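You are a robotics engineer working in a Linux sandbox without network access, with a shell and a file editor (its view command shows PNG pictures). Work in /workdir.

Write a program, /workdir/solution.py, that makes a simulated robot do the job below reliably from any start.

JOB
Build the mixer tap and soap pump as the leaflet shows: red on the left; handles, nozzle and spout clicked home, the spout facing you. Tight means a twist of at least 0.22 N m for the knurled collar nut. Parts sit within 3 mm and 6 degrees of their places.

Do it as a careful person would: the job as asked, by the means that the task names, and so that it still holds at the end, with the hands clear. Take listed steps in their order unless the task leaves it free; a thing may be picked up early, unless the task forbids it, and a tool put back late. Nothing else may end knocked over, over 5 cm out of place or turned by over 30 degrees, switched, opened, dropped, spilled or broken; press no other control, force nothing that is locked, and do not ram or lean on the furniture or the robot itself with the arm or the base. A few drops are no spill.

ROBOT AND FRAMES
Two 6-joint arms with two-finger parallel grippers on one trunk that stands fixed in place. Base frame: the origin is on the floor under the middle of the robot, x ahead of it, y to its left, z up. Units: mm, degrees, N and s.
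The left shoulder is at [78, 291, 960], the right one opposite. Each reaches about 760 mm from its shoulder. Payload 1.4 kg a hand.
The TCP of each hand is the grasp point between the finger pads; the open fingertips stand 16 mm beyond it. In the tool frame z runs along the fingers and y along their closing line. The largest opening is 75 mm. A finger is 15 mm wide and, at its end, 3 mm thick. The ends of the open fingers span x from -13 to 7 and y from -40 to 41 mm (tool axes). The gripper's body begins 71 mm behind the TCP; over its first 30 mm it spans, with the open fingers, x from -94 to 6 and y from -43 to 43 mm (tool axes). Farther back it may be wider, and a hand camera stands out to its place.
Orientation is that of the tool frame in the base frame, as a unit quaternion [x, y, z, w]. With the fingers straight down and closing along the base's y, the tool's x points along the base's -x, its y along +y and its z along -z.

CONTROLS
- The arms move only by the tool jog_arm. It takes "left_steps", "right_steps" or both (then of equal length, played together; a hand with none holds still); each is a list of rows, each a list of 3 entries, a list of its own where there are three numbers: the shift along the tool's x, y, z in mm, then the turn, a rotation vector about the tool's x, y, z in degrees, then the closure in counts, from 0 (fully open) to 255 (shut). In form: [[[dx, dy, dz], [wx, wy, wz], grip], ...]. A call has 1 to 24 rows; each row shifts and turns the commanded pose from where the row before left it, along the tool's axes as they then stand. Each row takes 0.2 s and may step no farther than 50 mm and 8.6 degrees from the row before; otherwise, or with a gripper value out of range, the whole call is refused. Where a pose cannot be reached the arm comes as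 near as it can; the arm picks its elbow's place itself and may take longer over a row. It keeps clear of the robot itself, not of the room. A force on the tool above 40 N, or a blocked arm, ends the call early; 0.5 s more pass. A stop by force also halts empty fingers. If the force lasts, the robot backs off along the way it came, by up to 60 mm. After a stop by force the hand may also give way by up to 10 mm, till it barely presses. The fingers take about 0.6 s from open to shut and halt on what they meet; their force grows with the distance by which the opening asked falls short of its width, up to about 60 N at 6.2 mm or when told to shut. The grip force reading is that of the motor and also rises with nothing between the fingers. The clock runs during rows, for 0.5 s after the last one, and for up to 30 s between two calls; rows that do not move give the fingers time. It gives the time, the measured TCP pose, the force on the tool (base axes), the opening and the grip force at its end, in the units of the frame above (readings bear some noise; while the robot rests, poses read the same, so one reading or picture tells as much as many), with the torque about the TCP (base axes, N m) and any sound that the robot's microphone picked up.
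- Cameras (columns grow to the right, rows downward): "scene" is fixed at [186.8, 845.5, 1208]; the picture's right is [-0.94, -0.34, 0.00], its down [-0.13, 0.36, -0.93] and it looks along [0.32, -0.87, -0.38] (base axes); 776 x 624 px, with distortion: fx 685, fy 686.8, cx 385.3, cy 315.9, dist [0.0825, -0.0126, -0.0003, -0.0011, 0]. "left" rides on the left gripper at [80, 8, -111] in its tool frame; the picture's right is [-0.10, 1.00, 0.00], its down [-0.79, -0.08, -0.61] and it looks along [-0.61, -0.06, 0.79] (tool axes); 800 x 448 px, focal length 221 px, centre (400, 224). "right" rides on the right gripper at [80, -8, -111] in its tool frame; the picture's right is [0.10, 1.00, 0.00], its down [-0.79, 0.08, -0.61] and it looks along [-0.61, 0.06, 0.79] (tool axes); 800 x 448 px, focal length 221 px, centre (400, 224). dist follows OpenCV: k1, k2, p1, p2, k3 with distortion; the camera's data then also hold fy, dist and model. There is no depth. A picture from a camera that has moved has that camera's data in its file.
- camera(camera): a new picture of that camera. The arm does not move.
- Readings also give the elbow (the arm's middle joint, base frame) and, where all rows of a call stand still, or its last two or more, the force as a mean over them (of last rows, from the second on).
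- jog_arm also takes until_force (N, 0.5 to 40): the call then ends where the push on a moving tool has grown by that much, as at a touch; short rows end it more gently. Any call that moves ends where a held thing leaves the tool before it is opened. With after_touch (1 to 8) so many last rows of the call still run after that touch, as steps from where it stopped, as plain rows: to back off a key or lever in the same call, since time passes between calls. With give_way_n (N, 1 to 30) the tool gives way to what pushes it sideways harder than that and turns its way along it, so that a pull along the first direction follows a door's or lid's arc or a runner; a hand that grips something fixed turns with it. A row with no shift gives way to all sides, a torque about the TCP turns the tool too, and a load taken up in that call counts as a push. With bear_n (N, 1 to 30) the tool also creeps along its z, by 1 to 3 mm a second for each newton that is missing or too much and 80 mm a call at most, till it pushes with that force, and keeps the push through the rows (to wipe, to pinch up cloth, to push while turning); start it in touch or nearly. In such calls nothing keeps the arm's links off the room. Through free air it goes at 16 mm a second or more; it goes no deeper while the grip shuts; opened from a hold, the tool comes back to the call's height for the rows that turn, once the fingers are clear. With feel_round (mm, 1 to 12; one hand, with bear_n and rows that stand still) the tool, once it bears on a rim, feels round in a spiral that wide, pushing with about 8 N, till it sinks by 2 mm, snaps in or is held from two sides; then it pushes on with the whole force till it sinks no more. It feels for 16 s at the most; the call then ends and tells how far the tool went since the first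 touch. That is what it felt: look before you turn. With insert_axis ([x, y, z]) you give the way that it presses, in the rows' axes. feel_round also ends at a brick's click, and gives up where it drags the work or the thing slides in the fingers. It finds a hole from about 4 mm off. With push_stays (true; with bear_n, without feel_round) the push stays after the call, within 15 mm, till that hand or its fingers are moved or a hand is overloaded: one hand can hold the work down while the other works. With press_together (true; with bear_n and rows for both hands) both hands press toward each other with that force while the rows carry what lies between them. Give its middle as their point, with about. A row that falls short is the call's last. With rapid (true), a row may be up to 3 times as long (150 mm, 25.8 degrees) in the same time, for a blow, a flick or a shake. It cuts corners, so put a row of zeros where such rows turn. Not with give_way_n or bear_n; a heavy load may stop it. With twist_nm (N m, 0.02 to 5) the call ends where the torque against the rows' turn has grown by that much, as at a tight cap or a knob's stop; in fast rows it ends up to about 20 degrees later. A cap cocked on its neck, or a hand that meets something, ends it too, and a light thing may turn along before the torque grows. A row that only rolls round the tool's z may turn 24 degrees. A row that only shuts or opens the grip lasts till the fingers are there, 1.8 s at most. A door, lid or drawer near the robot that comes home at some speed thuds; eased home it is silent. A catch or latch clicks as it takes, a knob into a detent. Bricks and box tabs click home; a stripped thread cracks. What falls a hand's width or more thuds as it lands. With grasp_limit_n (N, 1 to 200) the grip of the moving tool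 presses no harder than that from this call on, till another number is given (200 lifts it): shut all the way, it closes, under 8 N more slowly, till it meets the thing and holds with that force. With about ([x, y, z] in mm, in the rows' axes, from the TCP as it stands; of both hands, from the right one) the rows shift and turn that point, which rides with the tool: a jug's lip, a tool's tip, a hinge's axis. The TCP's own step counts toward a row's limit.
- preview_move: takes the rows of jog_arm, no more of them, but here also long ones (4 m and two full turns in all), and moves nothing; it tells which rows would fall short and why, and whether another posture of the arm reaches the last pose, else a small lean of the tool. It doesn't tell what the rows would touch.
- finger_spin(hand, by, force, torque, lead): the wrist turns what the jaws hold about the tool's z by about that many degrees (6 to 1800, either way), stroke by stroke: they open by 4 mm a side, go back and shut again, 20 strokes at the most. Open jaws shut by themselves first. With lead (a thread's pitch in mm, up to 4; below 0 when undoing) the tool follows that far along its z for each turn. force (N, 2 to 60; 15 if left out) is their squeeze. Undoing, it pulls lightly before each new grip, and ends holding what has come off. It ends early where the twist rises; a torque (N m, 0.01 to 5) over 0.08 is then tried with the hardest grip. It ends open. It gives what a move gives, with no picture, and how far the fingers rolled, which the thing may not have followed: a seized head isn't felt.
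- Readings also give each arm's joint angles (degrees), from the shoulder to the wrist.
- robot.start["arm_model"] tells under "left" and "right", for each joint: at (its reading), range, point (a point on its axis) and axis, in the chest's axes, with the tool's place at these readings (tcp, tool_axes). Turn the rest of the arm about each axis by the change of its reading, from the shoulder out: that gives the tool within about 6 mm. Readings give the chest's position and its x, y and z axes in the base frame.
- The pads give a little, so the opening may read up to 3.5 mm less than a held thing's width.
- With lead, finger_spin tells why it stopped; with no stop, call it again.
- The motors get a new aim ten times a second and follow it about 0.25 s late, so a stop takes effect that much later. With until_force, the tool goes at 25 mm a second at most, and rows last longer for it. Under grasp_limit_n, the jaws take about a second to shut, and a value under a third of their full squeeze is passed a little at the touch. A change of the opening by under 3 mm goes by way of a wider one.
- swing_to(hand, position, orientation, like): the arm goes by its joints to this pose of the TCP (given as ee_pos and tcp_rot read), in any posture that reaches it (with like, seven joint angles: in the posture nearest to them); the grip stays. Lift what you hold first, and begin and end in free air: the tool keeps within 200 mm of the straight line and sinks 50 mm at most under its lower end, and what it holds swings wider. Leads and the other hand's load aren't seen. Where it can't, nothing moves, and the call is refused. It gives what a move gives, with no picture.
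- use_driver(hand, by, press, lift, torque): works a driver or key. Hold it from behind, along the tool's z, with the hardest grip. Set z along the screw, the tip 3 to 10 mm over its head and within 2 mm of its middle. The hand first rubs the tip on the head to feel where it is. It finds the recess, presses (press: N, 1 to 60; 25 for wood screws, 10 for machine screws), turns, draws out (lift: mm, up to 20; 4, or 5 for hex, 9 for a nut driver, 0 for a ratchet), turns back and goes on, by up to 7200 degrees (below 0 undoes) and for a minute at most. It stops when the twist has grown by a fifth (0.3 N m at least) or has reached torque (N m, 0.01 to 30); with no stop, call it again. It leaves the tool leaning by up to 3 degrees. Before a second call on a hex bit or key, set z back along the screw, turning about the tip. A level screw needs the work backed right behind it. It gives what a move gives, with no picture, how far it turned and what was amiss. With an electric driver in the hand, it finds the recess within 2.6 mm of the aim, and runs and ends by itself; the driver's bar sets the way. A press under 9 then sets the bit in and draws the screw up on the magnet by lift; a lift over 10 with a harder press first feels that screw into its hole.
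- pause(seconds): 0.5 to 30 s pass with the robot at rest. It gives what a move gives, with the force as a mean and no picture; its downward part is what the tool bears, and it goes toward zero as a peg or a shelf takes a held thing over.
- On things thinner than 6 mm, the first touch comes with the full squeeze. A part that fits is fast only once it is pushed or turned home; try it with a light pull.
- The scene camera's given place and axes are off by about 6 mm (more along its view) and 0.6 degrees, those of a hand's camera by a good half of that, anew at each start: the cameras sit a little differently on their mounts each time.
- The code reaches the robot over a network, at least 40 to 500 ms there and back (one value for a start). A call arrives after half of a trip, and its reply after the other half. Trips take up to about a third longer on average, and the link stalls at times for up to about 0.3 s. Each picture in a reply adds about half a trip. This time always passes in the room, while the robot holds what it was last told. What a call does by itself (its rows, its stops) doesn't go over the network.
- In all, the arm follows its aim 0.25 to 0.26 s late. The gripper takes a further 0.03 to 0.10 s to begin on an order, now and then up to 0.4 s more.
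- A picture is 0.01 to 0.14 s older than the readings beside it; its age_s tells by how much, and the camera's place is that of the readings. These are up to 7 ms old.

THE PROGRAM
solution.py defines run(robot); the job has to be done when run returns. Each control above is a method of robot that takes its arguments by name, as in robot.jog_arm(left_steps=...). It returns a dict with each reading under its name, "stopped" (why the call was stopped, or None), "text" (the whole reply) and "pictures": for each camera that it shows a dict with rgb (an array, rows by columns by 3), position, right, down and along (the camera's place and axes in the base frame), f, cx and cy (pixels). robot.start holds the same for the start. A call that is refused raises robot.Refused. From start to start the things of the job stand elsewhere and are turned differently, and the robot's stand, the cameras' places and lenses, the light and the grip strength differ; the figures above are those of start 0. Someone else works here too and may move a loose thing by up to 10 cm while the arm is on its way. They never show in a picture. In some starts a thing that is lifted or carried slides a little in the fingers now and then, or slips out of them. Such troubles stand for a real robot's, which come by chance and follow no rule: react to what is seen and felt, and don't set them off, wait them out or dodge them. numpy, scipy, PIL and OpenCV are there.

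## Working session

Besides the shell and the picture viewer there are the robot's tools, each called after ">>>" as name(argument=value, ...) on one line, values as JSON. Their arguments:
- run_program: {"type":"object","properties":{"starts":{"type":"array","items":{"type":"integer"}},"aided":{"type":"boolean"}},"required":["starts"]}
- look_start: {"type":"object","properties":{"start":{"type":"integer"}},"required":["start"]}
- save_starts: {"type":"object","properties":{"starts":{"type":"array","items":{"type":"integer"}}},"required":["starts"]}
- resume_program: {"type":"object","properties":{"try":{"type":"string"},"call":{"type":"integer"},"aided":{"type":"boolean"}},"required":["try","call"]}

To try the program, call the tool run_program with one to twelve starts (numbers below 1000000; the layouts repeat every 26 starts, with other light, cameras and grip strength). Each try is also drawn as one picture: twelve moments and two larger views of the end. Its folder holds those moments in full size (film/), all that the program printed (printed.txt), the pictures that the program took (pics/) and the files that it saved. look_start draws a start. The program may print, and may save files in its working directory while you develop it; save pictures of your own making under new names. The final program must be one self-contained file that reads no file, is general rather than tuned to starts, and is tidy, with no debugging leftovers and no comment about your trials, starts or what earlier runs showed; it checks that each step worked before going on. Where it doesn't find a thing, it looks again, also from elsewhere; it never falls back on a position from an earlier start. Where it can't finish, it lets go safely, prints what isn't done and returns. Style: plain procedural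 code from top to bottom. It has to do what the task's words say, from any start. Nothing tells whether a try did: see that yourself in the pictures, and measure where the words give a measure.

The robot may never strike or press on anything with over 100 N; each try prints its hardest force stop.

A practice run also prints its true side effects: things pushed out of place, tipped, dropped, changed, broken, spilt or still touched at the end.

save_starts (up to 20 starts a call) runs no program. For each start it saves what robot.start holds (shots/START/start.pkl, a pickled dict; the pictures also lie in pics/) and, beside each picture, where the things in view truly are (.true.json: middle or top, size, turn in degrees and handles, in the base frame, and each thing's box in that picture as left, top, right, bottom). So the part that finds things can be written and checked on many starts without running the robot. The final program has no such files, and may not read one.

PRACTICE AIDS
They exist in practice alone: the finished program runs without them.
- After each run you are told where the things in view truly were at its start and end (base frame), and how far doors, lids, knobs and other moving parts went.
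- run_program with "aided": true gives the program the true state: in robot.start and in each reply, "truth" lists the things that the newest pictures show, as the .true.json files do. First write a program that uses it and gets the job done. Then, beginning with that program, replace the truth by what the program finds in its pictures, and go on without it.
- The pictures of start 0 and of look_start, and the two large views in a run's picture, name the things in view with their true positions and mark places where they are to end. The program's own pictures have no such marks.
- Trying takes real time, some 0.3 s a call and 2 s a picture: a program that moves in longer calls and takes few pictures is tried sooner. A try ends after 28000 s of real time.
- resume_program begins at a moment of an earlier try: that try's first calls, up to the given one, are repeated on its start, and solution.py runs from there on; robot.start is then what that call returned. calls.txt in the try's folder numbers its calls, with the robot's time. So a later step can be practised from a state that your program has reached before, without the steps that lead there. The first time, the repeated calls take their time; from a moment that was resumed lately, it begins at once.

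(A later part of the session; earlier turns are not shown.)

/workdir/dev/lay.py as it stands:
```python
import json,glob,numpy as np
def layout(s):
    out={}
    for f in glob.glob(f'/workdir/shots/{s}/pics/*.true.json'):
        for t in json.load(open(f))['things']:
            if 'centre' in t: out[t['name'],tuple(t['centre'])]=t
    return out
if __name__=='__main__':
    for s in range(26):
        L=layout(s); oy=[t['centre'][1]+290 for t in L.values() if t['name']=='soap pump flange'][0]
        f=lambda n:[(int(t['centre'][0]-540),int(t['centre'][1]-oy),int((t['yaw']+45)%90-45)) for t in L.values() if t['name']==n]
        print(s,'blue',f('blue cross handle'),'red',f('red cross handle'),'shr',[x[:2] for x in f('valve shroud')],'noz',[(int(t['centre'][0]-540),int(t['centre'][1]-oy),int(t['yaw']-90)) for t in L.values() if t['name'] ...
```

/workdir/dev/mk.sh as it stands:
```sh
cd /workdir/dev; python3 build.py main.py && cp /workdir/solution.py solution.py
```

```bash
cd /workdir/dev; cat src/d_motion.py src/f_plan.py src/h_grips.py src/dbg.py
```

```text
# ---------------------------------------------------------------- moving and looking

def read_pose(reply, hand):
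    return pose(reply[hand + '_ee_pos'], Rotation.from_quat(reply[hand + '_tcp_rot']).as_matrix())


def as_true(hand, T):
    return true_pose(hand, inverse(inv(STATE[hand]['stand']) @ T))


def tool(hand):
    """Where the tool is now."""
    return as_true(hand, read_pose(STATE['reply'], hand))


def opening(hand):
    return STATE['reply'][hand + '_gripper_width']


def closure(width):
    return int(round(np.clip(255 * (1 - width / 75), 0, 255)))


def between(A, B, mm, degrees):
    """Poses on the straight way from A to B, at most so far apart."""
    rest = gap(A, B)
    count = int(np.ceil(max(np.linalg.norm(rest[3:]) / mm, np.linalg.norm(rest[:3]) / degrees, 1e-6)))
    return [A @ nudge(rest * (i + 1) / count) for i in range(count)]


def jog(hand, poses, grip=None, still=0, **options):
    """Plays one row for each pose, then some rows that stand still. Gives the last reply."""
    arm = STATE[hand]
    arm['grip'] = arm['grip'] if grip is None else grip
    rows = []
    for T in poses:
        T = arm['stand'] @ forward(joints_for(hand, T))
        for T in between(arm['command'], T, 48, 8.4):
            step = gap(arm['command'], T)
            rows.append([step[3:].tolist(), step[:3].tolist(), arm['grip']])
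            arm['command'] = T
    rows += [[[0, 0, 0], [0, 0, 0], arm['grip']]] * still
    for first in range(0, len(rows), 24):
        STATE['reply'] = STATE['robot'].jog_arm(**{hand + '_steps': rows[first:first + 24]}, **options)
        note(hand, options)  #D
        STATE['sounds'] += re.findall('snap|pop|crack', STATE['reply']['text'])
        if STATE['reply']['stopped'] or 'out of reach' in STATE['reply']['text']:
            arm['command'] = read_pose(STATE['reply'], hand)
            break
    return STATE['reply']


def move(hand, *targets, mm=35, degrees=7, **options):
    """Goes in straight lines through the targets, slowing down before the last."""
    poses = [as_true(hand, STATE[hand]['command'])]
    for target in targets:
        poses += between(poses[-1], target, mm, degrees)
    if len(poses) > 2:
        poses.insert(-1, poses[-2] @ nudge(0.7 * gap(poses[-2], poses[-1])))
    return jog(hand, poses[1:], **options)


def commanded(hand):
    return as_true(hand, STATE[hand]['command'])


def settle(hand, T, rise=10):
    """Comes down to a pose with every joint arriving from the same side, so that friction and play repeat."""
    start = true_pose(hand, joints_for(hand, shifted(T, Z * rise)) + [0.6, 0, 0, 0, -1, 1])
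    way = between(commanded(hand), start, 15, 5)
    return jog(hand, way + [start, shifted(T, Z * 0.6 * rise), shifted(T, Z * 0.2 * rise), T], still=2)


def look(hand):
    picture = STATE['robot'].camera(camera=hand)['pictures'][hand]
    view = dict(make_view(hand, picture, opening(hand)), other_arm=clouds_of(arm_shape(OTHER[hand])))
    keep(view, picture)  #D
    return view


# ---------------------------------------------------------------- keeping clear

# The table, the deck's legs and the leaflet on its stand.
TABLE_TOP = box((-300, -900, -200), (700, 900, TABLE))
FURNITURE = joined(*[box((-60, y - 20, TABLE), (60, y + 20, -25)) for y in (96, -115)],
                   *[box((-82, y - 12, TABLE), (82, y + 12, TABLE + 5)) for y in (96, -115)],
                   *[box((151, y - 20, TABLE), (315, y + 20, 0)) for y in (149, -199)], box((139, -239, 0), (335, 189, 15)),
                   placed(box((0, -235, 0), (12, 185, 310)), pose((140, 0, 15), turn(Y * 31))))


def arm_shape(hand):
    """The room that a hand, its camera and its forearm take up now."""
    T, spread = tool(hand), opening(hand) / 2
    elbow = apply(STATE[hand]['foot'] @ inv(STATE[hand]['stand']), STATE['reply'][hand + '_elbow'])
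    fingers, body, wrist, stalk, camera = apply(T, [[0, 0, 18], [-44, 0, -65], [-44, 0, -250], [0, 0, -125], [110, 0, -120]])
    return joined(rod([fingers, body, wrist, elbow], [spread + 8, 68, 50, 50]), rod([stalk, camera], [20, 28]))


def things(without=None):
    return joined(FURNITURE, assembly(), *[body_of(part) for part in STATE['loose'] if part is not without])


def obstacles(hand):
    load = STATE[OTHER[hand]]['load']
    carried = [body_of(load, shifted(tool(OTHER[hand]) @ load['held'], Z * by)) for by in (0, -55) if load]
    return joined(TABLE_TOP, things(), STATE['unknown'], arm_shape(OTHER[hand]), *carried)


def clearances(hand, poses, width, room, load=(), rough=False):
    """How near the hand, and the points of its load, come to the shape at each of these poses."""
    balls, radii = hand_balls(hand, width, rough)
    balls, radii = np.vstack([balls, *load]), np.r_[radii, np.zeros(len(load))]
    return np.concatenate([np.min(distances(apply_each(some, balls), room) - radii, 1)
                           for some in np.array_split(poses, len(poses) // 400 + 1)])


def clearance(*arguments):
    return clearances(*arguments).min()


CELL, MAP_CORNER, MAP_SIZE = 8.0, np.array([-560, -760, -104]), (116, 176, 72)
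STRIDES = np.linalg.norm(grid(*[[-1, 0, 1]] * 3), axis=1).reshape(3, 3, 3)


def distance_map(s):
    """How far each cell of the room is from the shape, as far as that matters."""
    field = np.full(MAP_SIZE, 99, np.float32)
    for piece, cloud in pieces(s):
        low, high = np.clip((np.array([cloud.min(0) - 85, cloud.max(0) + 93]) - MAP_CORNER) // CELL, 0, MAP_SIZE)
        window = tuple(map(slice, low.astype(int), high.astype(int)))
        found = distances(MAP_CORNER + CELL * grid(*map(np.arange, low, high)), piece)
        field[window] = np.minimum(field[window], found.reshape(field[window].shape))
    return field


def cheapest_way(costs, first, last):
    """The cells on the cheapest way through a lattice of costs, or None."""
    to_go = np.full(costs.shape, np.inf)
    to_go[last] = 0
    for _ in range(sum(costs.shape) + 20):
        to_go = np.minimum(to_go, costs + ndimage.grey_erosion(to_go, structure=-STRIDES, mode='nearest'))
    if to_go[first] == np.inf:
        return None
    way, to_go = [first], np.pad(to_go, 1, constant_values=np.inf)
    while way[-1] != last:
        around = to_go[tuple(slice(i, i + 3) for i in way[-1])] + np.where(STRIDES, STRIDES, np.inf)
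        way.append(tuple(np.add(way[-1], np.unravel_index(around.argmin(), around.shape)) - 1))
    return tuple(np.transpose(way))


def travel(hand, goal, width=0, **options):
    """Goes to a pose by a way that keeps the hand clear, and its load clear and low."""
    if np.linalg.norm(gap(commanded(hand), tool(hand))[3:]) > 4:
        STATE[hand]['command'] = read_pose(STATE['reply'], hand)
    start, chord = commanded(hand), goal[:3, 3] - commanded(hand)[:3, 3]
    first, last = joints_for(hand, start), joints_for(hand, goal)
    count = int(max(np.linalg.norm(chord) / 20, np.abs(last - first).max() / 6)) + 2
    line = np.array([true_pose(hand, joints) for joints in np.linspace(first, last, count)])
    line[:, :3, 3] = np.linspace(start[:3, 3], goal[:3, 3], count)
    aside = unit(np.cross(Z, chord)) if np.hypot(*chord[:2]) > 60 else spin(Z, outward(hand, goal[:3, 3])) @ X
    offsets = grid(np.arange(-9, 10), np.arange(-10, 15)) @ [20 * aside, 20 * Z]
    poses = (pose(offsets) @ line[:, None]).reshape(-1, 4, 4)
    good = reachable(hand, poses, elbow=28)
    good[[235, -240]] = True
    load = load_points(hand)
    balls, radii = hand_balls(hand, max(opening(hand), width), rough=True)
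    balls, radii = np.vstack([balls, *load]), np.r_[radii, np.zeros(len(load))]
    field, top = distance_map(obstacles(hand)), loose_top()
    spare, costs = np.zeros(len(poses)), np.full(len(poses), np.inf)
    for some in np.array_split(np.flatnonzero(good), good.sum() // 1000 + 1):
        points = apply_each(poses[some], balls)
        gaps = ndimage.map_coordinates(field, np.moveaxis(points - MAP_CORNER, 2, 0) / CELL, order=1, cval=99)
        spare[some], skim = (gaps - radii).min(1), (points[..., 2] - radii).min(1) - top
        costs[some] = (np.square(np.maximum(24 - spare[some], 0) / 4) + np.maximum(12 - skim, 0) / 3
                       + (np.maximum(skim, 0) / 60 if len(load) else 0))
    way = cheapest_way(costs.reshape(count, 19, 25), (0, 9, 10), (count - 1, 9, 10))
    spare = None if way is None else spare.reshape(count, 19, 25)[way]
    say('   travel', goal[:3, 3], None if way is None else (len(spare), spare[[0, -1]].round(), spare.min().round(), poses.reshape(count, 19, 25, 4, 4)[way][:, 2, 3].max().round()))  #D
    if way is None or spare.min() < min(0, spare[0] - 3, spare[-1] - 3):
        raise Unfinished(f'the {hand} arm has no clear way')
    way = poses.reshape(count, 19, 25, 4, 4)[way]
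    way[1:-1, :3, 3] = (way[:-2, :3, 3] + 2 * way[1:-1, :3, 3] + way[2:, :3, 3]) / 4
    move(hand, *(way[1:] if len(load) else [*way[1:-1:2], goal]), mm=48, degrees=8.3, **options)
    if STATE['reply']['stopped'] or np.linalg.norm(gap(goal, commanded(hand))[3:]) > 15:
        raise Unfinished(f'the {hand} arm was stopped on its way')


def thinned(points):
    return points[np.unique(np.round(points / 8), axis=0, return_index=True)[1]]


def load_points(hand):
    """Points all over what a hand holds, in the tool's frame."""
    part = STATE[hand]['load']
    return () if part is None else thinned(np.vstack(clouds_at(part, part['held'])))


def loose_top():
    """The height that the parts on the table reach, wherever they may have been moved to."""
    clouds = [cloud for part in STATE['loose'] if not part['in_hole'] and part['kind'] != 'rack'
              for cloud in clouds_at(part, part['pose']) if part['pose'][2, 3] < TABLE + 30]
    return max([TABLE + 25] + [cloud[:, 2].max() for cloud in clouds])


def go_home(hand):
    if np.linalg.norm(gap(home(hand), commanded(hand))[3:]) > 10:
        travel(hand, home(hand))


def watch(hand, point, tips):
    """Brings a hand's camera to where it best sees how far a point is from the other hand, with the tips in sight."""
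    mount, room = STATE[hand]['mount'], obstacles(hand)
    ahead = turn(Z * heading_of(tool(OTHER[hand])[:3, 1])) @ -Y
    screen = joined(assembly(), arm_shape(OTHER[hand]))
    own = silhouette(mount, BODY, *finger_clouds(1, 0), *finger_clouds(-1, 0))
    landmarks = np.vstack([grid([-60, 60], np.linspace(-215, 125, 6), [0]), grid([-22, 22], [-75, 0, 75], [0, 30, 60])])
    options = []
    for around, far, climb, aside, tilt in grid(np.arange(37.5, 101, 12.5), [130, 160, 195, 235, 290, 350], [18, 28, 38],
                                                [0, 20, 35, 48], [20, 35, 50]):
        heading = heading_of(ahead) - SIDE[hand] * around
        eye = point - turn(Z * heading) @ turn(Y * climb) @ X * far
        axes = aim(heading + SIDE[hand] * aside, tilt)
        T = pose(eye - axes @ mount[:3, 3], axes)
        uv = project(T @ mount, [point, point + ahead, point + Z * 30, point - Z * 30])
        seen = np.mean(~pixel(own, project(T @ mount, landmarks)))
        if np.all(np.abs(uv - MIDDLE) < MIDDLE - 45) and seen > 0.25:
            sharpness = abs(np.linalg.det([uv[1] - uv[0], unit(uv[2] - uv[0])]))
            whole = np.mean(~pixel(own, project(T @ mount, tips)))
            options.append((sharpness * (1 - climb / 120) * min(seen, 0.6) * (0.02 + whole ** 4), T))
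    around = point + np.outer([-25, 0, 25], ahead)
    for score, T in sorted(options, key=lambda option: -option[0]):
        if (reachable(hand, T, elbow=36) and not pixel(own, project(T @ mount, around)).any()
                and not hidden(around, (T @ mount)[:3, 3], screen).any() and clearance(hand, [T], 0, room) > 30):
            say('   watch', round(score, 2), (T @ mount)[:3, 3])  #D
            return travel(hand, T, grip=255, still=2)
    raise Unfinished(f'the {hand} camera cannot get a side view')


# ---------------------------------------------------------------- choosing grips
# The grips on a part are listed by hold, tilt and side. A table of values has -inf for those that will not do.

PAD, TILTS = np.array([0.5, 0, 14]), np.arange(-180, 180, 5)


def grips_of(part):
    """The tool's poses in the part's frame for all grips, and their values as far as the part itself goes."""
    if part['kind'] not in STATE['grips']:
        poses = np.array([pose(axes=spin(Z, ANY)) @ pose((h['ahead'], 0, h['height']), aim(0, TILTS))[:, None] @ pose(-PAD)
                          for h in part['holds']])
        values, step = np.full(poses.shape[:3], -np.inf), part['period'] // 10
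        for i, h in enumerate(part['holds']):
            balls, radii = hand_balls('left', h['width'] + 5)
            for side in h['sides'][h['sides'] < part['period']] // 10:
                gaps = distances(apply_each(poses[i, :, side], balls), part['shape'], 65.0)
                free = np.all(gaps - radii > np.where(radii > 0, 4, 1.5), 1)
                values[i, free, side::step] = h['merit']
        STATE['grips'][part['kind']] = poses, values
    return STATE['grips'][part['kind']]


def wide(h):
    return min(75, h['width'] + h['play'])


def ease(hand, part, T, lift, among=True, margin=0.5):
    """How well the hand can work with each grip on the part at pose T, and a lift above it."""
    grips, values = grips_of(part)
    values, room = np.where(among, values, -np.inf), things(part)
    for h, grips_here, values_here in zip(part['holds'], grips, values):
        listed = values_here > -np.inf
        poses = T @ grips_here[listed]
        slope = np.degrees(np.arcsin(np.abs(poses[:, 2, 1]).clip(0, 1)))
        tilt = np.degrees(np.arctan2(-poses[:, 2, 0], -poses[:, 2, 2]))
        off = np.abs(wrap(heading_of(poses[:, :3, 1]) - 90 - outward(hand, poses[:, :3, 3])))
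        value = np.where((slope < 22) & (np.abs(tilt - 12.5) < 59) & (off < 110),
                         -np.abs(tilt - 30) / 4 - off / 15 - slope / 2, -np.inf)
        for up in (0, lift):
            if np.any(value > -np.inf):
                value[value > -np.inf] += np.where(reachable(hand, shifted(poses[value > -np.inf], Z * up), 33), 0, -np.inf)
        for up, rough in ((30, True), (3, False)):
            if np.any(value > -np.inf):
                balls, radii = hand_balls(hand, wide(h), rough)
                points = apply_each(poses[value > -np.inf], balls)
                gaps = distances(points + Z * up, room, 65.0) - radii
                over = points[..., 2] - radii - TABLE
                fingers = gaps[:, radii == 0].min(1)
                rest = np.minimum(gaps, over)[:, radii > 0].min(1)
                free = (fingers > margin) & (rest > 4) & (over[:, radii == 0].min(1) > 1)
                value[value > -np.inf] += np.where(free, np.minimum(fingers, 8) / 2 + np.minimum(rest, 20) / 4, -np.inf)
        values_here[listed] += value
    return values


def folded(part, values):
    """For each grip, the best value among the grips that the part's symmetry makes alike."""
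    step = part['period'] // 10
    return np.tile(values.reshape(*values.shape[:2], -1, step).max(2), 36 // step)


def best_grip(part, starts, ends, T):
    """The grip that is best in both hands' tables for two poses: value, hand, grip and the part's second pose."""
    totals = {hand: starts[hand] + folded(part, ends[hand]) for hand in SIDE}
    hand = max(SIDE, key=lambda h: totals[h].max())
    grip = np.unravel_index(totals[hand].argmax(), totals[hand].shape)
    turns = np.arange(0, 360, part['period'])
    by = turns[np.argmax(ends[hand][grip[:2]][(grip[2] + turns // 10) % 36])]
    return totals[hand].max(), hand, grip, T @ pose(axes=turn(Z * by))


def free_spots(part):
    """Some places on the table in front of the deck, those with the most room first."""
    spots = grid(np.arange(-195, -109, 21), np.arange(-200, 251, 25), [TABLE])
    values = np.minimum(distances(spots + Z * 10, things(part)), 90) - np.abs(spots[:, 1]) / 10 - np.abs(spots[:, 0] + 160) / 10
    for _ in range(9):
        spot = spots[values.argmax()]
        values[np.linalg.norm(spots - spot, axis=1) < 55] = -np.inf
        yield spot


def stopovers(part):
    """Batches of places at which to let go of the part, with the poses that it then falls into; upright ones first."""
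    if part['in_hole'] and part['kind'] == 'spout':
        yield [[(T, T) for T in part['pose'] @ pose(axes=spin(Z, np.arange(-150, 151, 10)))]]
    spots = list(free_spots(part))
    for axes, slack in part['rests']:
        for lean in [lean for lean in (0, 10, 20, 30, 40, 60, 75, 85) if lean <= slack]:
            ways = [Y] if not lean else [Y, -Y, X, -X] if part['period'] == 360 else [Y, -Y] if axes[2, 2] < 0.999 else [Y]
            yield [[(resting(part, turn(Z * yaw) @ turn(way * lean) @ axes, spot), resting(part, turn(Z * yaw) @ axes, spot))
                    for way in ways for yaw in yaws_of(part, turn(way * lean) @ axes, 30)] for spot in spots]


def has_room(part, T):
    """Whether the part is clear of other things at a pose, or all the way round to it if it stays in its hole."""
    if np.linalg.norm(T[:3, 3] - part['pose'][:3, 3]) < 1 and part['in_hole']:
        points = np.vstack([cloud for way in between(part['pose'], T, 9, 10) for cloud in clouds_at(part, way)])
        return distances(points[points[:, 2] > 20], things(part)).min() > 14
    points = np.vstack(clouds_at(part, T))
    return distances(points, things(part)).min() > 14 and points[:, 0].min() > -240


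def relay(part, starts, ends=None):
    """The best move to a stopover from which the part can go on: hand, grip and pose; or None."""
    usable = {hand: folded(part, starts[hand]) > -np.inf for hand in SIDE}
    for batches in stopovers(part):
        best = (-np.inf,)
        for count, batch in enumerate(batches):
            for T, fallen in batch:
                value, *step = best_grip(part, starts, {h: ease(h, part, T, 30, usable[h]) for h in SIDE}, T)
                if value + 30 > best[0] and has_room(part, T):
                    if ends:
                        among = {h: fallen[2, 2] < 0.999 or folded(part, ends[h]) > -np.inf for h in SIDE}
                        there = {h: ease(h, part, fallen, part['lift'] + 15, among[h]) for h in SIDE}
                        choice = max(np.sum(folded(part, there[h]).max((0, 2)) > -np.inf) for h in SIDE)
                        value += max(best_grip(part, there, ends, T)[0], choice - 150)
                    best = max(best, (value, *step), key=lambda option: option[0])
            if best[0] > 35 - 12 * count:
                break
        if best[0] > -np.inf:
            return best[1:]


def plan(part, goal, lift, whim):
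    """The next move of a part on its way to a goal: the hand, its grip, where to put it and whether that is the goal.

    Whim is how much chance goes into the choice, so that a failed move is not simply repeated. None if no grip fits.
    """
    final = np.zeros(grips_of(part)[1].shape, bool)
    final[0, (TILTS >= 15) & (TILTS <= part['steepest'])] = True
    ends = {hand: ease(hand, part, goal, lift, final) for hand in SIDE}
    for margin in (3, 0.5):
        starts = {hand: ease(hand, part, part['pose'], part['lift'] + 15, margin=margin)
                  + whim * STATE['chance'].random(final.shape) for hand in SIDE}
        value, *step = best_grip(part, starts, ends, goal)
        if value > -np.inf:
            return *step, True
        step = relay(part, starts, ends) if max(starts[hand].max() for hand in SIDE) > -np.inf else None
        if step:
            return *step, False


def note(hand, options):  #D
    r = STATE['reply']; STATE['calls'] = STATE.get('calls', 0) + 1  #D
    STATE.setdefault('log', []).append(dict({k: v for k, v in r.items() if k != 'pictures'}, hand=hand, options=options, true=tool(hand), command=STATE[hand]['command'], call=STATE['calls']))  #D
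    T = tool(hand); extra = [l for l in r['text'].split('\n') if not l.startswith(('time_s', 'left_', 'right_', 'chest', 'truth', 'left joints', 'right joints'))]  #D
    say(' ', STATE['calls'], hand[0], r['time_s'], T[:3, 3].round(1), 'h%.0f t%.1f' % (heading_of(T[:3, 1]) - 90, np.degrees(np.arccos(-T[2, 2]))), 'lag', gap(STATE[hand]['command'], read_pose(r, hand))[3:].round(1), 'F', r.get(hand + '_mean force', r[hand + '_force']), 'M', r[hand + '_moment'], 'w', r[hand + '_gripper_width'], r[hand + '_finger_force'], options or '', r['stopped'] or '', ' | '.join(extra)[:300])  #D
def keep(view, picture):  #D
    STATE['calls'] = STATE.get('calls', 0) + 1; view['call'] = STATE['calls']  #D
    STATE.setdefault('views', []).append(dict(call=STATE['calls'], tag=STATE.get('tag'), hand=view['hand'], joints=view['joints'], width=opening(view['hand']), camera=view['camera'], picture=dict(picture, rgb=None)))  #D
def dump(name='state.pkl'):  #D
    pickle.dump({k: v for k, v in STATE.items() if k not in ('robot', 'grips') and (name == 'state.pkl' or k not in ('views', 'log'))} | {'reply': {k: v for k, v in STATE['reply'].items() if k != 'pictures'}, 'start_truth': STATE['robot'].start.get('truth')}, open(name, 'wb'))  #D
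def say(*a, **k):  #D
    if 'robot' in STATE and hasattr(STATE['robot'], 'jog_arm'):  #D
        with open('log.txt', 'a') as f: print(*a, **k, file=f)  #D
    else: print(*a, **k)  #D
def resume(robot, path):  #D
    STATE.clear(); STATE.update(pickle.load(open(path, 'rb'))); STATE.update(robot=robot, views=[], log=[], grips={})  #D
def mark(name):  #D
def tell(name='handle'):  #D
    for t in STATE['reply'].get('truth', []):  #D
        if name in t['name'] and 'centre' in t: say('      TRUTH', t['name'], np.array(t['centre']) - [540, 15, 795], 'tilt', t.get('tilt'), 'yaw', t.get('yaw'))  #D
```

```bash
cd /workdir/dev; export OMP_NUM_THREADS=1; (time python3 mock.py plain 7 > m7.txt 2>&1) 2>&1 | grep real & (time python3 mock.py plain 8 > m8.txt 2>&1) 2>&1 | grep real; wait; tail -30 m7.txt m8.txt | cut -c1-200
```

```text
real	0m53.521s
real	1m4.152stail: option used in invalid context -- 3
```

```bash
cd /workdir/dev; cut -c1-180 m7.txt | tail -n 40; echo; cut -c1-180 m8.txt | tail -n 40; cat e1.py
```

```text
===== 7 The mixer tap and the soap pump are built. robot time 1286 calls 445 cpu 52 longest 1.7
      stroke left 37 120 -0.87
      stroke right 87 120 -0.87
   PLAN soap nozzle right False [  28.51 -413.91  -65.  ] -> [-153.    0.  -65.] hold 0 tilt 30 headings [-25, 90] lean 0
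   PLAN spout right False [ -26. -290.  -59.] -> [ -26. -290.  -59.] hold 0 tilt 35 headings [-40, 60] lean 0
   ! soap nozzle CLEAR approach 1 -0.2

===== 8 The mixer tap and the soap pump are built. robot time 1392 calls 480 cpu 62 longest 3.5
      stroke left 37 120 -0.87
      stroke right 87 120 -0.87
   PLAN soap nozzle right False [ -10.56 -430.71  -65.  ] -> [-153.    0.  -65.] hold 0 tilt 30 headings [-17, 90] lean 0
   PLAN red handle left False [155. 249. -65.] -> [-195.  -50.  -65.] hold 2 tilt 35 headings [21, -60] lean 0
   DRAG blue handle [ 86.  49. -65.]
      touch -2.2 left
      touch -2.2 left
      way out [ 3.  3.  7.  7.  7.  5.  4.  4.  4.  4.  4.  6.  6.  8.  9. 13. 14. 12. 12. 15. 15. 15. 18. 17. 17. 17. 17. 17. 17. 17. 17. 17. 17. 17. 17. 17. 17. 23. 27. 32. 37. 4
   PLAN spout right False [ -26. -290.  -59.] -> [ -26. -290.  -59.] hold 0 tilt 35 headings [-40, 60] lean 0


def run(robot):
    set_up(robot)
    try:
        get_bearings()
        mark('bearings')
        for t in robot.start['truth'] + STATE['reply']['truth']: pass
        for step in (STEPS[12], STEPS[11]):
            say('STEP', step['name']); STATE['tag'] = step['name']
            for _ in range(5):
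                try:
                    part = choose(step, False)
                    next_move = plan(part, step['seat'], 36, 0)
                    if next_move is None:
                        say('DRAG', step['name'], part['pose'][:3, 3]); drag(part); continue
                    hand, grip, place, final = next_move
                    say('PLAN', step['name'], hand, final, part['pose'][:3, 3], '->', place[:3, 3], 'hold', grip[0], 'tilt', TILTS[grip[1]])
                    if final: break
                    part.update(hold=part['holds'][grip[0]], grip=grip)
                    approach(hand, part, grips_of(part)[0][grip], wide(part['hold']))
                    grasp(hand, part); lift_out(hand, part); look(hand); tell(); set_down(hand, part, place); look(hand); tell()
                except Unfinished as mishap:
                    say('MISHAP', mishap, STATE.get('calls')); empty_hands()
    except Exception as problem:
        import traceback; say('FAILED', problem, traceback.format_exc())
    finally:
        dump()
```

```bash
cd /workdir/dev; export OMP_NUM_THREADS=1; sed -i 's/(off < 110)/(off < 92)/' src/h_grips.py; sh mk.sh; (python3 mock.py plain 11 > m11.txt 2>&1) & (python3 mock.py plain 12 > m12.txt 2>&1); wait; cut -c1-180 m11.txt | tail -n 20; cut -c1-180 m12.txt | tail -n 20; cat mock.py | head -120
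```

```text
===== 11 The mixer tap and the soap pump are built. robot time 1322 calls 462 cpu 57 longest 1.7
      stroke left 22 110 -0.71
      stroke right 77 120 -0.87
   PLAN soap nozzle right False [ -31.38 -425.25  -65.  ] -> [-153.    0.  -65.] hold 0 tilt 30 headings [-24, 90] lean 0
   PLAN blue handle left False [ 94. 180. -65.] -> [-153.    0.  -65.] hold 0 tilt 35 headings [-43, -60] lean 0
   PLAN spout right False [ -26. -290.  -59.] -> [ -26. -290.  -59.] hold 0 tilt 35 headings [-40, 60] lean 0
===== 12 The mixer tap and the soap pump are built. robot time 1321 calls 460 cpu 58 longest 1.9
      stroke left 22 110 -0.71
      stroke right 77 120 -0.87
   PLAN soap nozzle right False [ -62.45 -451.5   -65.  ] -> [-153.    0.  -65.] hold 0 tilt 30 headings [-36, 80] lean 0
   PLAN blue handle left False [ 62. 193. -65.] -> [-153.    0.  -65.] hold 0 tilt 30 headings [-58, -60] lean 0
   PLAN spout right False [ -26. -290.  -59.] -> [ -26. -290.  -59.] hold 0 tilt 35 headings [-40, 60] lean 0
"""Offline mock: perfect robot and perfect vision; checks planning, clearances and run time."""
import sys,time,pickle,importlib.util,os,io,contextlib,traceback
import numpy as np
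from lay import layout
spec=importlib.util.spec_from_file_location('sol','/workdir/dev/solution.py'); M=importlib.util.module_from_spec(spec); spec.loader.exec_module(M)
globals().update({k:v for k,v in vars(M).items() if not k.startswith('__')})
REF=pickle.load(open('/workdir/runs/023_start7/state.pkl','rb'))
BLUE={5:(99,108,-45),8:(86,49,24),4:(62,176,23),6:(76,212,35),11:(94,180,47)}
class Refused(Exception): pass
class Robot:
    Refused=Refused
    def __init__(s,n):
        s.start=pickle.load(open(f'/workdir/shots/{n}/start.pkl','rb')); s.t=0; s.cmd={h:read_pose(s.start,h) for h in SIDE}; s.w={h:75. for h in SIDE}; s.thing={h:None for h in SIDE}; s.worst=[]; s.calls=0; s.cpu=time.process_time(); s.longest=0
    def reply(s):
        r=dict(stopped=None,text='',time_s=round(s.t,1))
        for h in SIDE:
            T=s.cmd[h]; q=inverse(inv(STATE[h]['stand'])@T); A=turn(Z*q[0])
            r.update({h+'_ee_pos':T[:3,3],h+'_tcp_rot':Rotation.from_matrix(T[:3,:3]).as_quat(),h+'_force':[0,0,0],h+'_moment':[0,0,0],h+'_gripper_width':s.w[h],h+'_finger_force':0,
              h+'_elbow':apply(STATE[h]['stand'],A@(X*20+turn(Y*q[1])@Z*264))})
        return r
    def jog_arm(s,left_steps=None,right_steps=None,**o):
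        h='left' if left_steps else 'right'; rows=left_steps or right_steps; assert 1<=len(rows)<=24
        dt=time.process_time()-s.cpu; s.longest=max(s.longest,dt); s.t+=min(30,dt); poses=[]
        for d,w,g in rows:
            assert np.linalg.norm(d)<=50 and np.linalg.norm(w)<=8.6 and 0<=g<=255
            s.cmd[h]=s.cmd[h]@nudge(np.r_[w,d]); poses.append(as_true(h,s.cmd[h]))
        s.w[h]=max(75*(1-g/255),(s.thing[h] or 0)-1.5)
        if g<255: s.thing[h]=None if STATE[h]['load'] is None and not s.keep else s.thing[h]
        s.t+=0.2*len(rows)+0.5+0.3; s.calls+=1
        STATE['reply']=s.reply()
        P=np.array(poses); q=joints_for(h,P)
        if not reachable(h,P,24).all(): s.worst.append((STATE.get('tag'),'REACH',s.who(),q[np.argmin(reachable(h,P,24))].round()))
        room=joined(TABLE_TOP,things(s.skip),arm_shape(OTHER[h]))
        c=clearance(h,poses,s.w[h],room)
        if c<1.5: s.worst.append((STATE.get('tag'),'CLEAR',s.who(),round(c,1)))
        if STATE[h]['load'] is not None and s.who() in('travel',):
            c=distances(apply_each(P,load_points(h)).reshape(-1,3),room).min()
            if c<3: s.worst.append((STATE.get('tag'),'LOAD',s.who(),round(c,1)))
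        s.cpu=time.process_time()
        return STATE['reply']
    keep=False; skip=None
    def who(s):
        return [f.name for f in traceback.extract_stack() if f.filename.endswith('solution.py') and f.name not in('jog','move','settle')][-1]
def world(n):
    L=layout(n); O=np.array([540,15,795.]); out=[]
    for k,t in L.items():
        if k[0]=='soap pump flange': O[1]=t['centre'][1]+290
    for k,t in L.items():
        kind=k[0].split()[-1]
        if kind not in KINDS or KINDS[kind]['berth']: continue
        c=np.array(t['centre'])-O; c[2]=TABLE; yaw=t['yaw']-90
        if kind=='nozzle': c=c-turn(Z*yaw)@X*21.5
        out.append(dict(new_part(kind,pose(c,turn(Z*yaw))),tint={'red':.3,'blue':-.3}.get(k[0].split()[0],0)))
    R=pose((-100,-290,TABLE)); out.append(new_part('rack',R))
    for k in('flange','pump','spout'): out.append(dict(new_part(k,R@pose(KINDS[k]['berth'],turn(Z*-40))),in_hole=True))
    if not any(p['kind']=='handle' and p['tint']<0 for p in out):
        x,y,a=BLUE.get(n,(60,190,10)); out.append(dict(new_part('handle',pose((x,y,TABLE),turn(Z*a))),tint=-.3))
    if sum(p['kind']=='shroud' for p in out)<2: out.append(new_part('shroud',pose((-180,60,TABLE))))
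    return out
LOG=[]
class Late(list):
    def __iter__(s): return iter(s[int(os.environ.get('SKIP',0)):])
def install(n,tumble=None,seed=0):
    R=Robot(n); rng=np.random.default_rng(seed+n); pending=[]
    def say(*a,**k): LOG.append(' '.join(map(str,a)))
    M.say=say; M.note=M.keep=M.mark=lambda *a,**k:None; M.dump=lambda *a:None
    def bearings():
        for h in SIDE:
            STATE[h].update({k:REF[h][k] for k in('errors','mount','foot')})
            if n in(11,12): STATE[h]['foot']=shifted(STATE[h]['foot'],Y*100)
            STATE[h]['command']=R.cmd[h]=STATE[h]['stand']@forward(joints_for(h,home(h)))
        STATE['reply']=R.reply(); STATE['loose']=world(n); R.t=150
        for _ in range(int(os.environ.get('SKIP',0))):
            st=M.STEPS.pop(0); p=M.preferred(st); forget(p,0); STATE['built'].append(dict(p,pose=st['seat']))
        for p in STATE['loose']:
            if tumble and p['kind']!='rack' and tumble(p):
                for _ in range(500):
                    rests=[a for a,_ in p['rests'] if a[2,2]<.999]
                    T=resting(p,turn(Z*rng.uniform(0,360))@rests[rng.integers(len(rests))],np.r_[rng.uniform(-215,60),rng.uniform(-380,300),TABLE])
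                    pts=np.vstack(clouds_at(p,T))
                    if distances(pts,things(p)).min()>8 and pts[:,0].min()>-245 and not hidden(pts,Z*1e5,things(p)).any(): break
                p.update(pose=T,in_hole=False)
    M.get_bearings=bearings
    def look(h): R.t+=.6; return dict(hand=h,camera=tool(h)@STATE[h]['mount'])
    M.look=look
    def locate(view,part,span):
        h=view['hand']; m=middle_of(part); own=silhouette(STATE[h]['mount'],BODY,*finger_clouds(1,opening(h)),*finger_clouds(-1,opening(h)))
        pts=outline(body_of(part),view['camera'][:3,3],3)[0]; pts=pts[~hidden(pts,view['camera'][:3,3],body_of(part))]
        f=np.mean(~pixel(own,project(view['camera'],pts))&~hidden(pts,view['camera'][:3,3],things(part)))
        if f<.4: R.worst.append((STATE['tag'],'SIGHT',span,round(f,2)))
        return part['pose']
    M.locate=locate
    def search(kinds,views=(),tumbled=True,seat=None):
        for p in pending[:]: STATE['loose'].append(p); pending.remove(p); R.t+=15
    M.search=search
    _grasp,_set,_tight,_lower,_rel,_app=M.grasp,M.set_down,M.tighten,M.lower,M.release,M.approach
    def approach(h,part,*a): R.skip=part; _app(h,part,*a)
    _drag=M.drag
    def drag(part):
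        _drag(part)
        if not any(p is part for p in STATE['loose']): pending.append(dict(part,pose=shifted(part['pose'],STATE['hint']-middle_of(part))))
    M.drag=drag
    def grasp(h,part): R.thing[h]=part['hold']['width']; R.keep=True; _grasp(h,part); R.keep=False
    def set_down(h,part,place):
        _set(h,part,place)
        if place[2,2]<=.999:
            up=place[2,:3]; axes=max([a for a,_ in part['rests']],key=lambda a:a[2]@up if part['period']==360 else -abs(np.arccos(np.clip(a[2,2],-1,1))-np.arccos(np.clip(up[2],-1,1)))+(.6*(a[2,2]>.999) if part['kind']=='handle' else 0))
            best=min(range(0,360,3),key=lambda y:np.linalg.norm(gap(pose(axes=turn(Z*y)@axes),pose(axes=place[:3,:3]))[:3]) if part['period']==360 else -(turn(Z*y)@axes)[:,2]@place[:3,2])
            pending.append(dict(part,pose=resting(part,turn(Z*best)@axes,np.r_[apply(place,part['middle'])[:2],TABLE])))
    def tighten(seat):
        h='left' if seat[1]>0 else 'right'; R.thing[h]=42.4; R.keep=True; R.n=0
        try: return _tight(seat)
        finally: R.keep=False; R.thing[h]=None
    def lower(h,depth,limit,step=6):
        if limit==3: depth=5
        left=_lower(h,depth,limit,step)
        if limit==20: STATE['sounds'].append('snap')
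        return left
    M.approach,M.grasp,M.set_down,M.tighten,M.lower=approach,grasp,set_down,tighten,lower
    M.twist=lambda h,a:.6
```

```bash
cd /workdir/dev; export OMP_NUM_THREADS=1; sed -n 120,160p mock.py; mkdir -p mk; cp solution.py mk/solution.py; (nohup nice -n 19 sh -c 'for n in 1 3 7 9; do timeout 1500 python3 mock.py all $n > mk/all_$n.txt 2>&1; done' >/dev/null 2>&1 &)
```

```text
    M.twist=lambda h,a:.6
    def measure_held(h,part,trust):
        R.t+=1.5; T=tool(h)@part['held']; o=OTHER[h]; cam=tool(o)@STATE[o]['mount']
        return T
    M.measure_held=measure_held; M.seen_at=lambda *a:(0,1)
    return R
if __name__=='__main__':
    mode=sys.argv[1]; verbose='v' in sys.argv
    for n in [int(a) for a in sys.argv[2:] if a!='v']:
        LOG.clear(); t0=time.process_time()
        R=install(n,None if mode=='plain' else (lambda p:p['kind'] in mode.split(',') or mode=='all' and p['kind'] not in('spout',)))
        out=io.StringIO()
        try:
            with contextlib.redirect_stdout(out): M.STEPS=Late(M.STEPS); M.run(R)
        except Exception: traceback.print_exc()
        print('=====',n,out.getvalue().strip(),'robot time',round(R.t),'calls',R.calls,'cpu',round(time.process_time()-t0),'longest',round(R.longest,1))
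        for l in LOG:
            if verbose or l.startswith(('MISHAP','FAILED','DRAG','   touch','   way','   stroke')) or l.startswith('PLAN') and ' False ' in l: print('  ',l)
        seen={}
        for w in R.worst: seen.setdefault(w[:3],[]).append(w[3])
        for k,v in seen.items(): print('   !',*k,len(v),v[0] if k[1]=='REACH' else min(v))
        sys.stdout.flush(); spec.loader.exec_module(M); globals().update({k:v for k,v in vars(M).items() if not k.startswith('__')})
```

>>> run_program(starts=[0,1,2,3,7,8,11,14], aided=true)

```text
start 0: the program ran to its end; ended at 1660 s after 925 calls; force stops 0; side effects: none; picture: runs/025_start0/film.png
truly, at the start (base frame, mm): red tap cartridge middle [468.0, 380.0, 755.0], turned -70.0 degrees; valve shroud middle [600.0, 255.0, 742.0], turned -60.0 degrees; blue tap cartridge middle [424.0, 201.0, 755.0], turned -74.0 degrees; valve shroud middle [519.0, 246.0, 742.0], turned -111.0 degrees; spout bush middle [395.0, -346.0, 747.0], turned -61.0 degrees; spout trim ring middle [410.0, -409.0, 736.0], turned -80.0 degrees; soap pump flange middle [370.0, -275.0, 760.0], turned -90.0 degrees; soap pump middle [440.0, -275.0, 778.0], turned -90.0 degrees; knurled collar nut middle [408.0, 322.0, 737.0], turned -112.0 degrees; red cross handle middle [708.0, 268.0, 744.0], turned -38.0 degrees; knurled collar nut middle [392.0, 103.0, 737.0], turned -87.0 degrees; blue cross handle middle [646.0, 99.0, 744.0], turned -62.0 degrees; swivel spout middle [559.0, -313.0, 842.0], turned 50.0 degrees; soap nozzle middle [489.0, -408.0, 742.0], turned 82.0 degrees
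truly, at the end (base frame, mm): valve shroud middle [540.0, 89.0, 857.0], turned -80.0 degrees; valve shroud middle [541.0, -61.0, 857.0], turned -142.0 degrees; spout trim ring middle [541.0, 15.0, 863.0], turned -30.0 degrees; soap pump flange middle [541.0, -155.0, 795.0], turned -79.0 degrees; soap pump middle [541.0, -155.0, 805.0], turned -79.0 degrees; red cross handle middle [540.0, 89.0, 885.0], turned 0.0 degrees; blue cross handle middle [541.0, -60.0, 885.0], turned -90.0 degrees; swivel spout middle [486.0, 14.0, 937.0], turned -89.0 degrees; soap nozzle middle [520.0, -155.0, 845.0], turned -90.0 degrees; concrete sample middle [380.0, -575.0, 738.0], turned -87.0 degrees; oak sample middle [490.0, -575.0, 738.0], turned -94.0 degrees
The mixer tap and the soap pump are built.

start 1: the program ran to its end; ended at 2776 s after 825 calls; force stops 2, the hardest at 55 N; side effects: none; picture: runs/025_start1/film.png
truly, at the start (base frame, mm): red tap cartridge middle [349.0, 291.0, 755.0], turned -107.0 degrees; valve shroud middle [487.0, 321.0, 742.0], turned -93.0 degrees; blue tap cartridge middle [366.0, 188.0, 755.0], turned -111.0 degrees; valve shroud middle [467.0, 206.0, 742.0], turned -58.0 degrees; spout bush middle [342.0, -366.0, 747.0], turned -103.0 degrees; spout trim ring middle [429.0, -385.0, 736.0], turned -67.0 degrees; soap pump flange middle [370.0, -275.0, 760.0], turned -90.0 degrees; soap pump middle [440.0, -275.0, 778.0], turned -90.0 degrees; knurled collar nut middle [417.0, 296.0, 737.0], turned -95.0 degrees; red cross handle middle [683.0, 277.0, 744.0], turned -77.0 degrees; knurled collar nut middle [412.0, 107.0, 737.0], turned -69.0 degrees; blue cross handle middle [624.0, 174.0, 744.0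], turned -36.0 degrees; swivel spout middle [559.0, -313.0, 842.0], turned 50.0 degrees; soap nozzle middle [568.0, -437.0, 742.0], turned 107.0 degrees
truly, at the end (base frame, mm): valve shroud middle [540.0, 89.0, 857.0], turned -121.0 degrees; valve shroud middle [541.0, -60.0, 857.0], turned -80.0 degrees; spout bush middle [541.0, 15.0, 848.0], turned -63.0 degrees; spout trim ring middle [541.0, 15.0, 863.0], turned -17.0 degrees; soap pump flange middle [539.0, -155.0, 795.0], turned -80.0 degrees; soap pump middle [539.0, -155.0, 805.0], turned -59.0 degrees; red cross handle middle [540.0, 89.0, 885.0], turned -90.0 degrees; blue cross handle middle [541.0, -60.0, 885.0], turned -90.0 degrees; swivel spout middle [456.0, -230.0, 768.0], turned -80.0 degrees; soap nozzle middle [519.0, -163.0, 844.0], turned -68.0 degrees; concrete sample middle [380.0, -575.0, 738.0], turned -87.0 degrees; oak sample middle [490.0, -575.0, 738.0], turned -94.0 degrees
Stopped: a spout was not found. Not done: spout

start 2: the program ran to its end; ended at 2408 s after 1102 calls; force stops 0; side effects: none; picture: runs/025_start2/film.png
truly, at the start (base frame, mm): red tap cartridge middle [323.0, 335.0, 755.0], turned -100.0 degrees; valve shroud middle [476.0, 306.0, 742.0], turned -81.0 degrees; blue tap cartridge middle [326.0, 124.0, 755.0], turned -108.0 degrees; valve shroud middle [397.0, 96.0, 742.0], turned -117.0 degrees; spout bush middle [336.0, -360.0, 747.0], turned -112.0 degrees; spout trim ring middle [410.0, -395.0, 736.0], turned -81.0 degrees; soap pump flange middle [370.0, -275.0, 760.0], turned -90.0 degrees; soap pump middle [440.0, -275.0, 778.0], turned -90.0 degrees; knurled collar nut middle [405.0, 327.0, 737.0], turned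 -94.0 degrees; red cross handle middle [599.0, 306.0, 744.0], turned -78.0 degrees; knurled collar nut middle [412.0, 230.0, 737.0], turned -108.0 degrees; blue cross handle middle [641.0, 104.0, 744.0], turned -33.0 degrees; swivel spout middle [559.0, -313.0, 842.0], turned 50.0 degrees; soap nozzle middle [513.0, -394.0, 742.0], turned 80.0 degrees
truly, at the end (base frame, mm): valve shroud middle [541.0, 89.0, 857.0], turned -101.0 degrees; valve shroud middle [541.0, -60.0, 857.0], turned -137.0 degrees; spout trim ring middle [541.0, 15.0, 863.0], turned -32.0 degrees; soap pump flange middle [541.0, -155.0, 795.0], turned -81.0 degrees; soap pump middle [541.0, -155.0, 805.0], turned -81.0 degrees; red cross handle middle [541.0, 90.0, 885.0], turned -90.0 degrees; blue cross handle middle [541.0, -60.0, 885.0], turned 0.0 degrees; swivel spout middle [486.0, 14.0, 937.0], turned -89.0 degrees; soap nozzle middle [520.0, -155.0, 845.0], turned -89.0 degrees; concrete sample middle [380.0, -575.0, 738.0], turned -87.0 degrees; oak sample middle [490.0, -575.0, 738.0], turned -94.0 degrees
The mixer tap and the soap pump are built.

start 3: the program ran to its end; ended at 3175 s after 998 calls; force stops 0; side effects: none; picture: runs/025_start3/film.png
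truly, at the start (base frame, mm): red tap cartridge middle [344.0, 313.0, 755.0], turned -74.0 degrees; valve shroud middle [523.0, 310.0, 742.0], turned -95.0 degrees; blue tap cartridge middle [386.0, 145.0, 755.0], turned -93.0 degrees; valve shroud middle [489.0, 192.0, 742.0], turned -83.0 degrees; spout bush middle [367.0, -376.0, 747.0], turned -72.0 degrees; spout trim ring middle [438.0, -380.0, 736.0], turned -95.0 degrees; soap pump flange middle [370.0, -275.0, 760.0], turned -90.0 degrees; soap pump middle [440.0, -275.0, 778.0], turned -90.0 degrees; knurled collar nut middle [411.0, 340.0, 737.0], turned -77.0 degrees; red cross handle middle [633.0, 315.0, 744.0], turned -63.0 degrees; knurled collar nut middle [416.0, 211.0, 737.0], turned -106.0 degrees; swivel spout middle [559.0, -313.0, 842.0], turned 50.0 degrees; soap nozzle middle [585.0, -425.0, 742.0], turned 67.0 degrees
truly, at the end (base frame, mm): valve shroud middle [541.0, 89.0, 857.0], turned -115.0 degrees; valve shroud middle [540.0, -61.0, 857.0], turned -93.0 degrees; spout bush middle [541.0, 15.0, 849.0], turned -30.0 degrees; spout trim ring middle [542.0, 16.0, 863.0], turned -56.0 degrees; soap pump flange middle [541.0, -155.0, 795.0], turned -81.0 degrees; soap pump middle [542.0, -155.0, 805.0], turned -80.0 degrees; red cross handle middle [540.0, 89.0, 885.0], turned -90.0 degrees; blue cross handle middle [541.0, -60.0, 885.0], turned -4.0 degrees; swivel spout middle [377.0, -11.0, 768.0], turned 136.0 degrees; soap nozzle middle [520.0, -155.0, 846.0], turned -89.0 degrees; concrete sample middle [380.0, -575.0, 738.0], turned -87.0 degrees; oak sample middle [490.0, -575.0, 738.0], turned -94.0 degrees
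truly, parts that move: brown mailer left inner wall turns from 90 (shut) to 0 (open) degrees: 0 at the start, 0 to 0 on the way, 0 at the end
Stopped: a spout was not found. Not done: spout

start 7: the program ran to its end; ended at 2228 s after 993 calls; force stops 2, the hardest at 52 N; side effects: none; picture: runs/025_start7/film.png
truly, at the start (base frame, mm): red tap cartridge middle [396.0, 209.0, 755.0], turned -108.0 degrees; valve shroud middle [571.0, 337.0, 742.0], turned -64.0 degrees; blue tap cartridge middle [340.0, 134.0, 755.0], turned -61.0 degrees; valve shroud middle [490.0, 176.0, 742.0], turned -91.0 degrees; spout bush middle [410.0, -358.0, 747.0], turned -63.0 degrees; spout trim ring middle [428.0, -425.0, 736.0], turned -74.0 degrees; soap pump flange middle [370.0, -275.0, 760.0], turned -90.0 degrees; soap pump middle [440.0, -275.0, 778.0], turned -90.0 degrees; knurled collar nut middle [426.0, 281.0, 737.0], turned -103.0 degrees; red cross handle middle [676.0, 327.0, 744.0], turned -37.0 degrees; knurled collar nut middle [410.0, 143.0, 737.0], turned -82.0 degrees; blue cross handle middle [588.0, 212.0, 744.0], turned -39.0 degrees; swivel spout middle [559.0, -313.0, 842.0], turned 50.0 degrees; soap nozzle middle [588.0, -408.0, 742.0], turned 65.0 degrees
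truly, at the end (base frame, mm): valve shroud middle [540.0, 89.0, 857.0], turned -95.0 degrees; valve shroud middle [541.0, -60.0, 857.0], turned -81.0 degrees; spout trim ring middle [541.0, 14.0, 863.0], turned -25.0 degrees; soap pump flange middle [540.0, -154.0, 795.0], turned -76.0 degrees; soap pump middle [540.0, -153.0, 805.0], turned -92.0 degrees; red cross handle middle [540.0, 89.0, 885.0], turned 1.0 degrees; blue cross handle middle [541.0, -60.0, 885.0], turned 0.0 degrees; swivel spout middle [486.0, 14.0, 937.0], turned -89.0 degrees; soap nozzle middle [518.0, -150.0, 845.0], turned -100.0 degrees; concrete sample middle [380.0, -575.0, 738.0], turned -87.0 degrees; oak sample middle [490.0, -575.0, 738.0], turned -94.0 degrees
The mixer tap and the soap pump are built.

start 8: the program ran to its end; ended at 2607 s after 1021 calls; force stops 0; side effects: none; picture: runs/025_start8/film.png
truly, at the start (base frame, mm): red tap cartridge middle [427.0, 213.0, 755.0], turned -115.0 degrees; valve shroud middle [567.0, 222.0, 742.0], turned -127.0 degrees; blue tap cartridge middle [403.0, 168.0, 755.0], turned -93.0 degrees; valve shroud middle [486.0, 187.0, 742.0], turned -92.0 degrees; spout bush middle [332.0, -392.0, 747.0], turned -88.0 degrees; spout trim ring middle [432.0, -426.0, 736.0], turned -91.0 degrees; soap pump flange middle [370.0, -275.0, 760.0], turned -90.0 degrees; soap pump middle [440.0, -275.0, 778.0], turned -90.0 degrees; knurled collar nut middle [406.0, 298.0, 737.0], turned -92.0 degrees; red cross handle middle [695.0, 264.0, 744.0], turned -69.0 degrees; knurled collar nut middle [338.0, 139.0, 737.0], turned -108.0 degrees; swivel spout middle [559.0, -313.0, 842.0], turned 50.0 degrees; soap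 nozzle middle [550.0, -422.0, 742.0], turned 73.0 degrees
truly, at the end (base frame, mm): valve shroud middle [541.0, 89.0, 857.0], turned -137.0 degrees; blue tap cartridge middle [541.0, -60.0, 856.0], turned -120.0 degrees; valve shroud middle [540.0, -60.0, 857.0], turned -115.0 degrees; spout bush middle [541.0, 15.0, 848.0], turned -30.0 degrees; spout trim ring middle [542.0, 16.0, 863.0], turned -34.0 degrees; soap pump flange middle [541.0, -155.0, 795.0], turned -81.0 degrees; soap pump middle [542.0, -155.0, 805.0], turned -80.0 degrees; red cross handle middle [541.0, 90.0, 885.0], turned -90.0 degrees; blue cross handle middle [635.0, 84.0, 744.0], turned -8.0 degrees; swivel spout middle [559.0, -313.0, 842.0], turned 50.0 degrees; soap nozzle middle [520.0, -154.0, 846.0], turned -91.0 degrees; concrete sample middle [380.0, -575.0, 738.0], turned -87.0 degrees; oak sample middle [490.0, -575.0, 738.0], turned -94.0 degrees
truly, parts that move: brown mailer left inner wall turns from 90 (shut) to 0 (open) degrees: 0 at the start, 0 to 0 on the way, 0 at the end; brown mailer left lid wing turns from 90 (shut) to 0 (open) degrees: 0 at the start, 0 to 0 on the way, 0 at the end
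Stopped: the handle was not where it had been. Not done: blue handle, spout

start 11: the program ran to its end; ended at 2623 s after 843 calls; force stops 1, the hardest at 40 N; side effects: tap spout on the floor; picture: runs/025_start11/film.png
truly, at the start (base frame, mm): red tap cartridge middle [417.0, 112.0, 755.0], turned -66.0 degrees; valve shroud middle [531.0, 230.0, 742.0], turned -78.0 degrees; blue tap cartridge middle [380.0, 172.0, 755.0], turned -123.0 degrees; valve shroud middle [514.0, 77.0, 742.0], turned -63.0 degrees; spout bush middle [354.0, -497.0, 747.0], turned -100.0 degrees; spout trim ring middle [419.0, -472.0, 736.0], turned -89.0 degrees; soap pump flange middle [370.0, -375.0, 760.0], turned -90.0 degrees; soap pump middle [440.0, -375.0, 778.0], turned -90.0 degrees; knurled collar nut middle [417.0, 238.0, 737.0], turned -91.0 degrees; red cross handle middle [645.0, 228.0, 744.0], turned -48.0 degrees; knurled collar nut middle [403.0, 13.0, 737.0], turned -103.0 degrees; swivel spout middle [559.0, -413.0, 842.0], turned 50.0 degrees; soap nozzle middle [530.0, -508.0, 742.0], turned 96.0 degrees
truly, at the end (base frame, mm): valve shroud middle [541.0, -11.0, 857.0], turned -98.0 degrees; valve shroud middle [540.0, -161.0, 857.0], turned -53.0 degrees; spout bush middle [540.0, -85.0, 848.0], turned -41.0 degrees; spout trim ring middle [541.0, -86.0, 863.0], turned -44.0 degrees; soap pump flange middle [541.0, -255.0, 795.0], turned -70.0 degrees; soap pump middle [541.0, -255.0, 805.0], turned -71.0 degrees; red cross handle middle [541.0, -10.0, 885.0], turned 1.0 degrees; blue cross handle middle [541.0, -160.0, 885.0], turned -89.0 degrees; swivel spout middle [343.0, -3.0, 11.0], turned 35.0 degrees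; soap nozzle middle [519.0, -255.0, 846.0], turned -90.0 degrees; concrete sample middle [380.0, -675.0, 738.0], turned -87.0 degrees
truly, parts that move: brown mailer left inner wall turns from 90 (shut) to 0 (open) degrees: 0 at the start, 0 to 0 on the way, 0 at the end
Stopped: a spout was not found. Not done: spout

start 14: the program ran to its end; ended at 3080 s after 1618 calls; force stops 4, the hardest at 46 N; side effects: none; picture: runs/025_start14/film.png
truly, at the start (base frame, mm): red tap cartridge middle [351.0, 279.0, 755.0], turned -59.0 degrees; valve shroud middle [540.0, 344.0, 742.0], turned -94.0 degrees; blue tap cartridge middle [388.0, 93.0, 755.0], turned -118.0 degrees; valve shroud middle [472.0, 230.0, 742.0], turned -88.0 degrees; spout bush middle [415.0, -438.0, 747.0], turned -78.0 degrees; spout trim ring middle [412.0, -375.0, 736.0], turned -110.0 degrees; soap pump flange middle [370.0, -275.0, 760.0], turned -90.0 degrees; soap pump middle [440.0, -275.0, 778.0], turned -90.0 degrees; knurled collar nut middle [425.0, 342.0, 737.0], turned -91.0 degrees; red cross handle middle [642.0, 317.0, 744.0], turned -52.0 degrees; knurled collar nut middle [401.0, 198.0, 737.0], turned -91.0 degrees; blue cross handle middle [578.0, 197.0, 744.0], turned -40.0 degrees; swivel spout middle [559.0, -313.0, 842.0], turned 50.0 degrees; soap nozzle middle [604.0, -395.0, 742.0], turned 70.0 degrees
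truly, at the end (base frame, mm): valve shroud middle [540.0, 89.0, 857.0], turned -124.0 degrees; valve shroud middle [540.0, -61.0, 857.0], turned -117.0 degrees; spout trim ring middle [541.0, 15.0, 863.0], turned -75.0 degrees; soap pump flange middle [541.0, -154.0, 795.0], turned -76.0 degrees; soap pump middle [540.0, -154.0, 805.0], turned -77.0 degrees; red cross handle middle [540.0, 89.0, 885.0], turned -90.0 degrees; blue cross handle middle [541.0, -60.0, 885.0], turned -3.0 degrees; swivel spout middle [486.0, 14.0, 937.0], turned -89.0 degrees; soap nozzle middle [518.0, -153.0, 845.0], turned -93.0 degrees; concrete sample middle [380.0, -575.0, 738.0], turned -87.0 degrees; oak sample middle [490.0, -575.0, 738.0], turned -94.0 degrees
truly, parts that move: brown mailer left inner wall turns from 90 (shut) to 0 (open) degrees: 0 at the start, 0 to 0 on the way, 0 at the end
The mixer tap and the soap pump are built.
```

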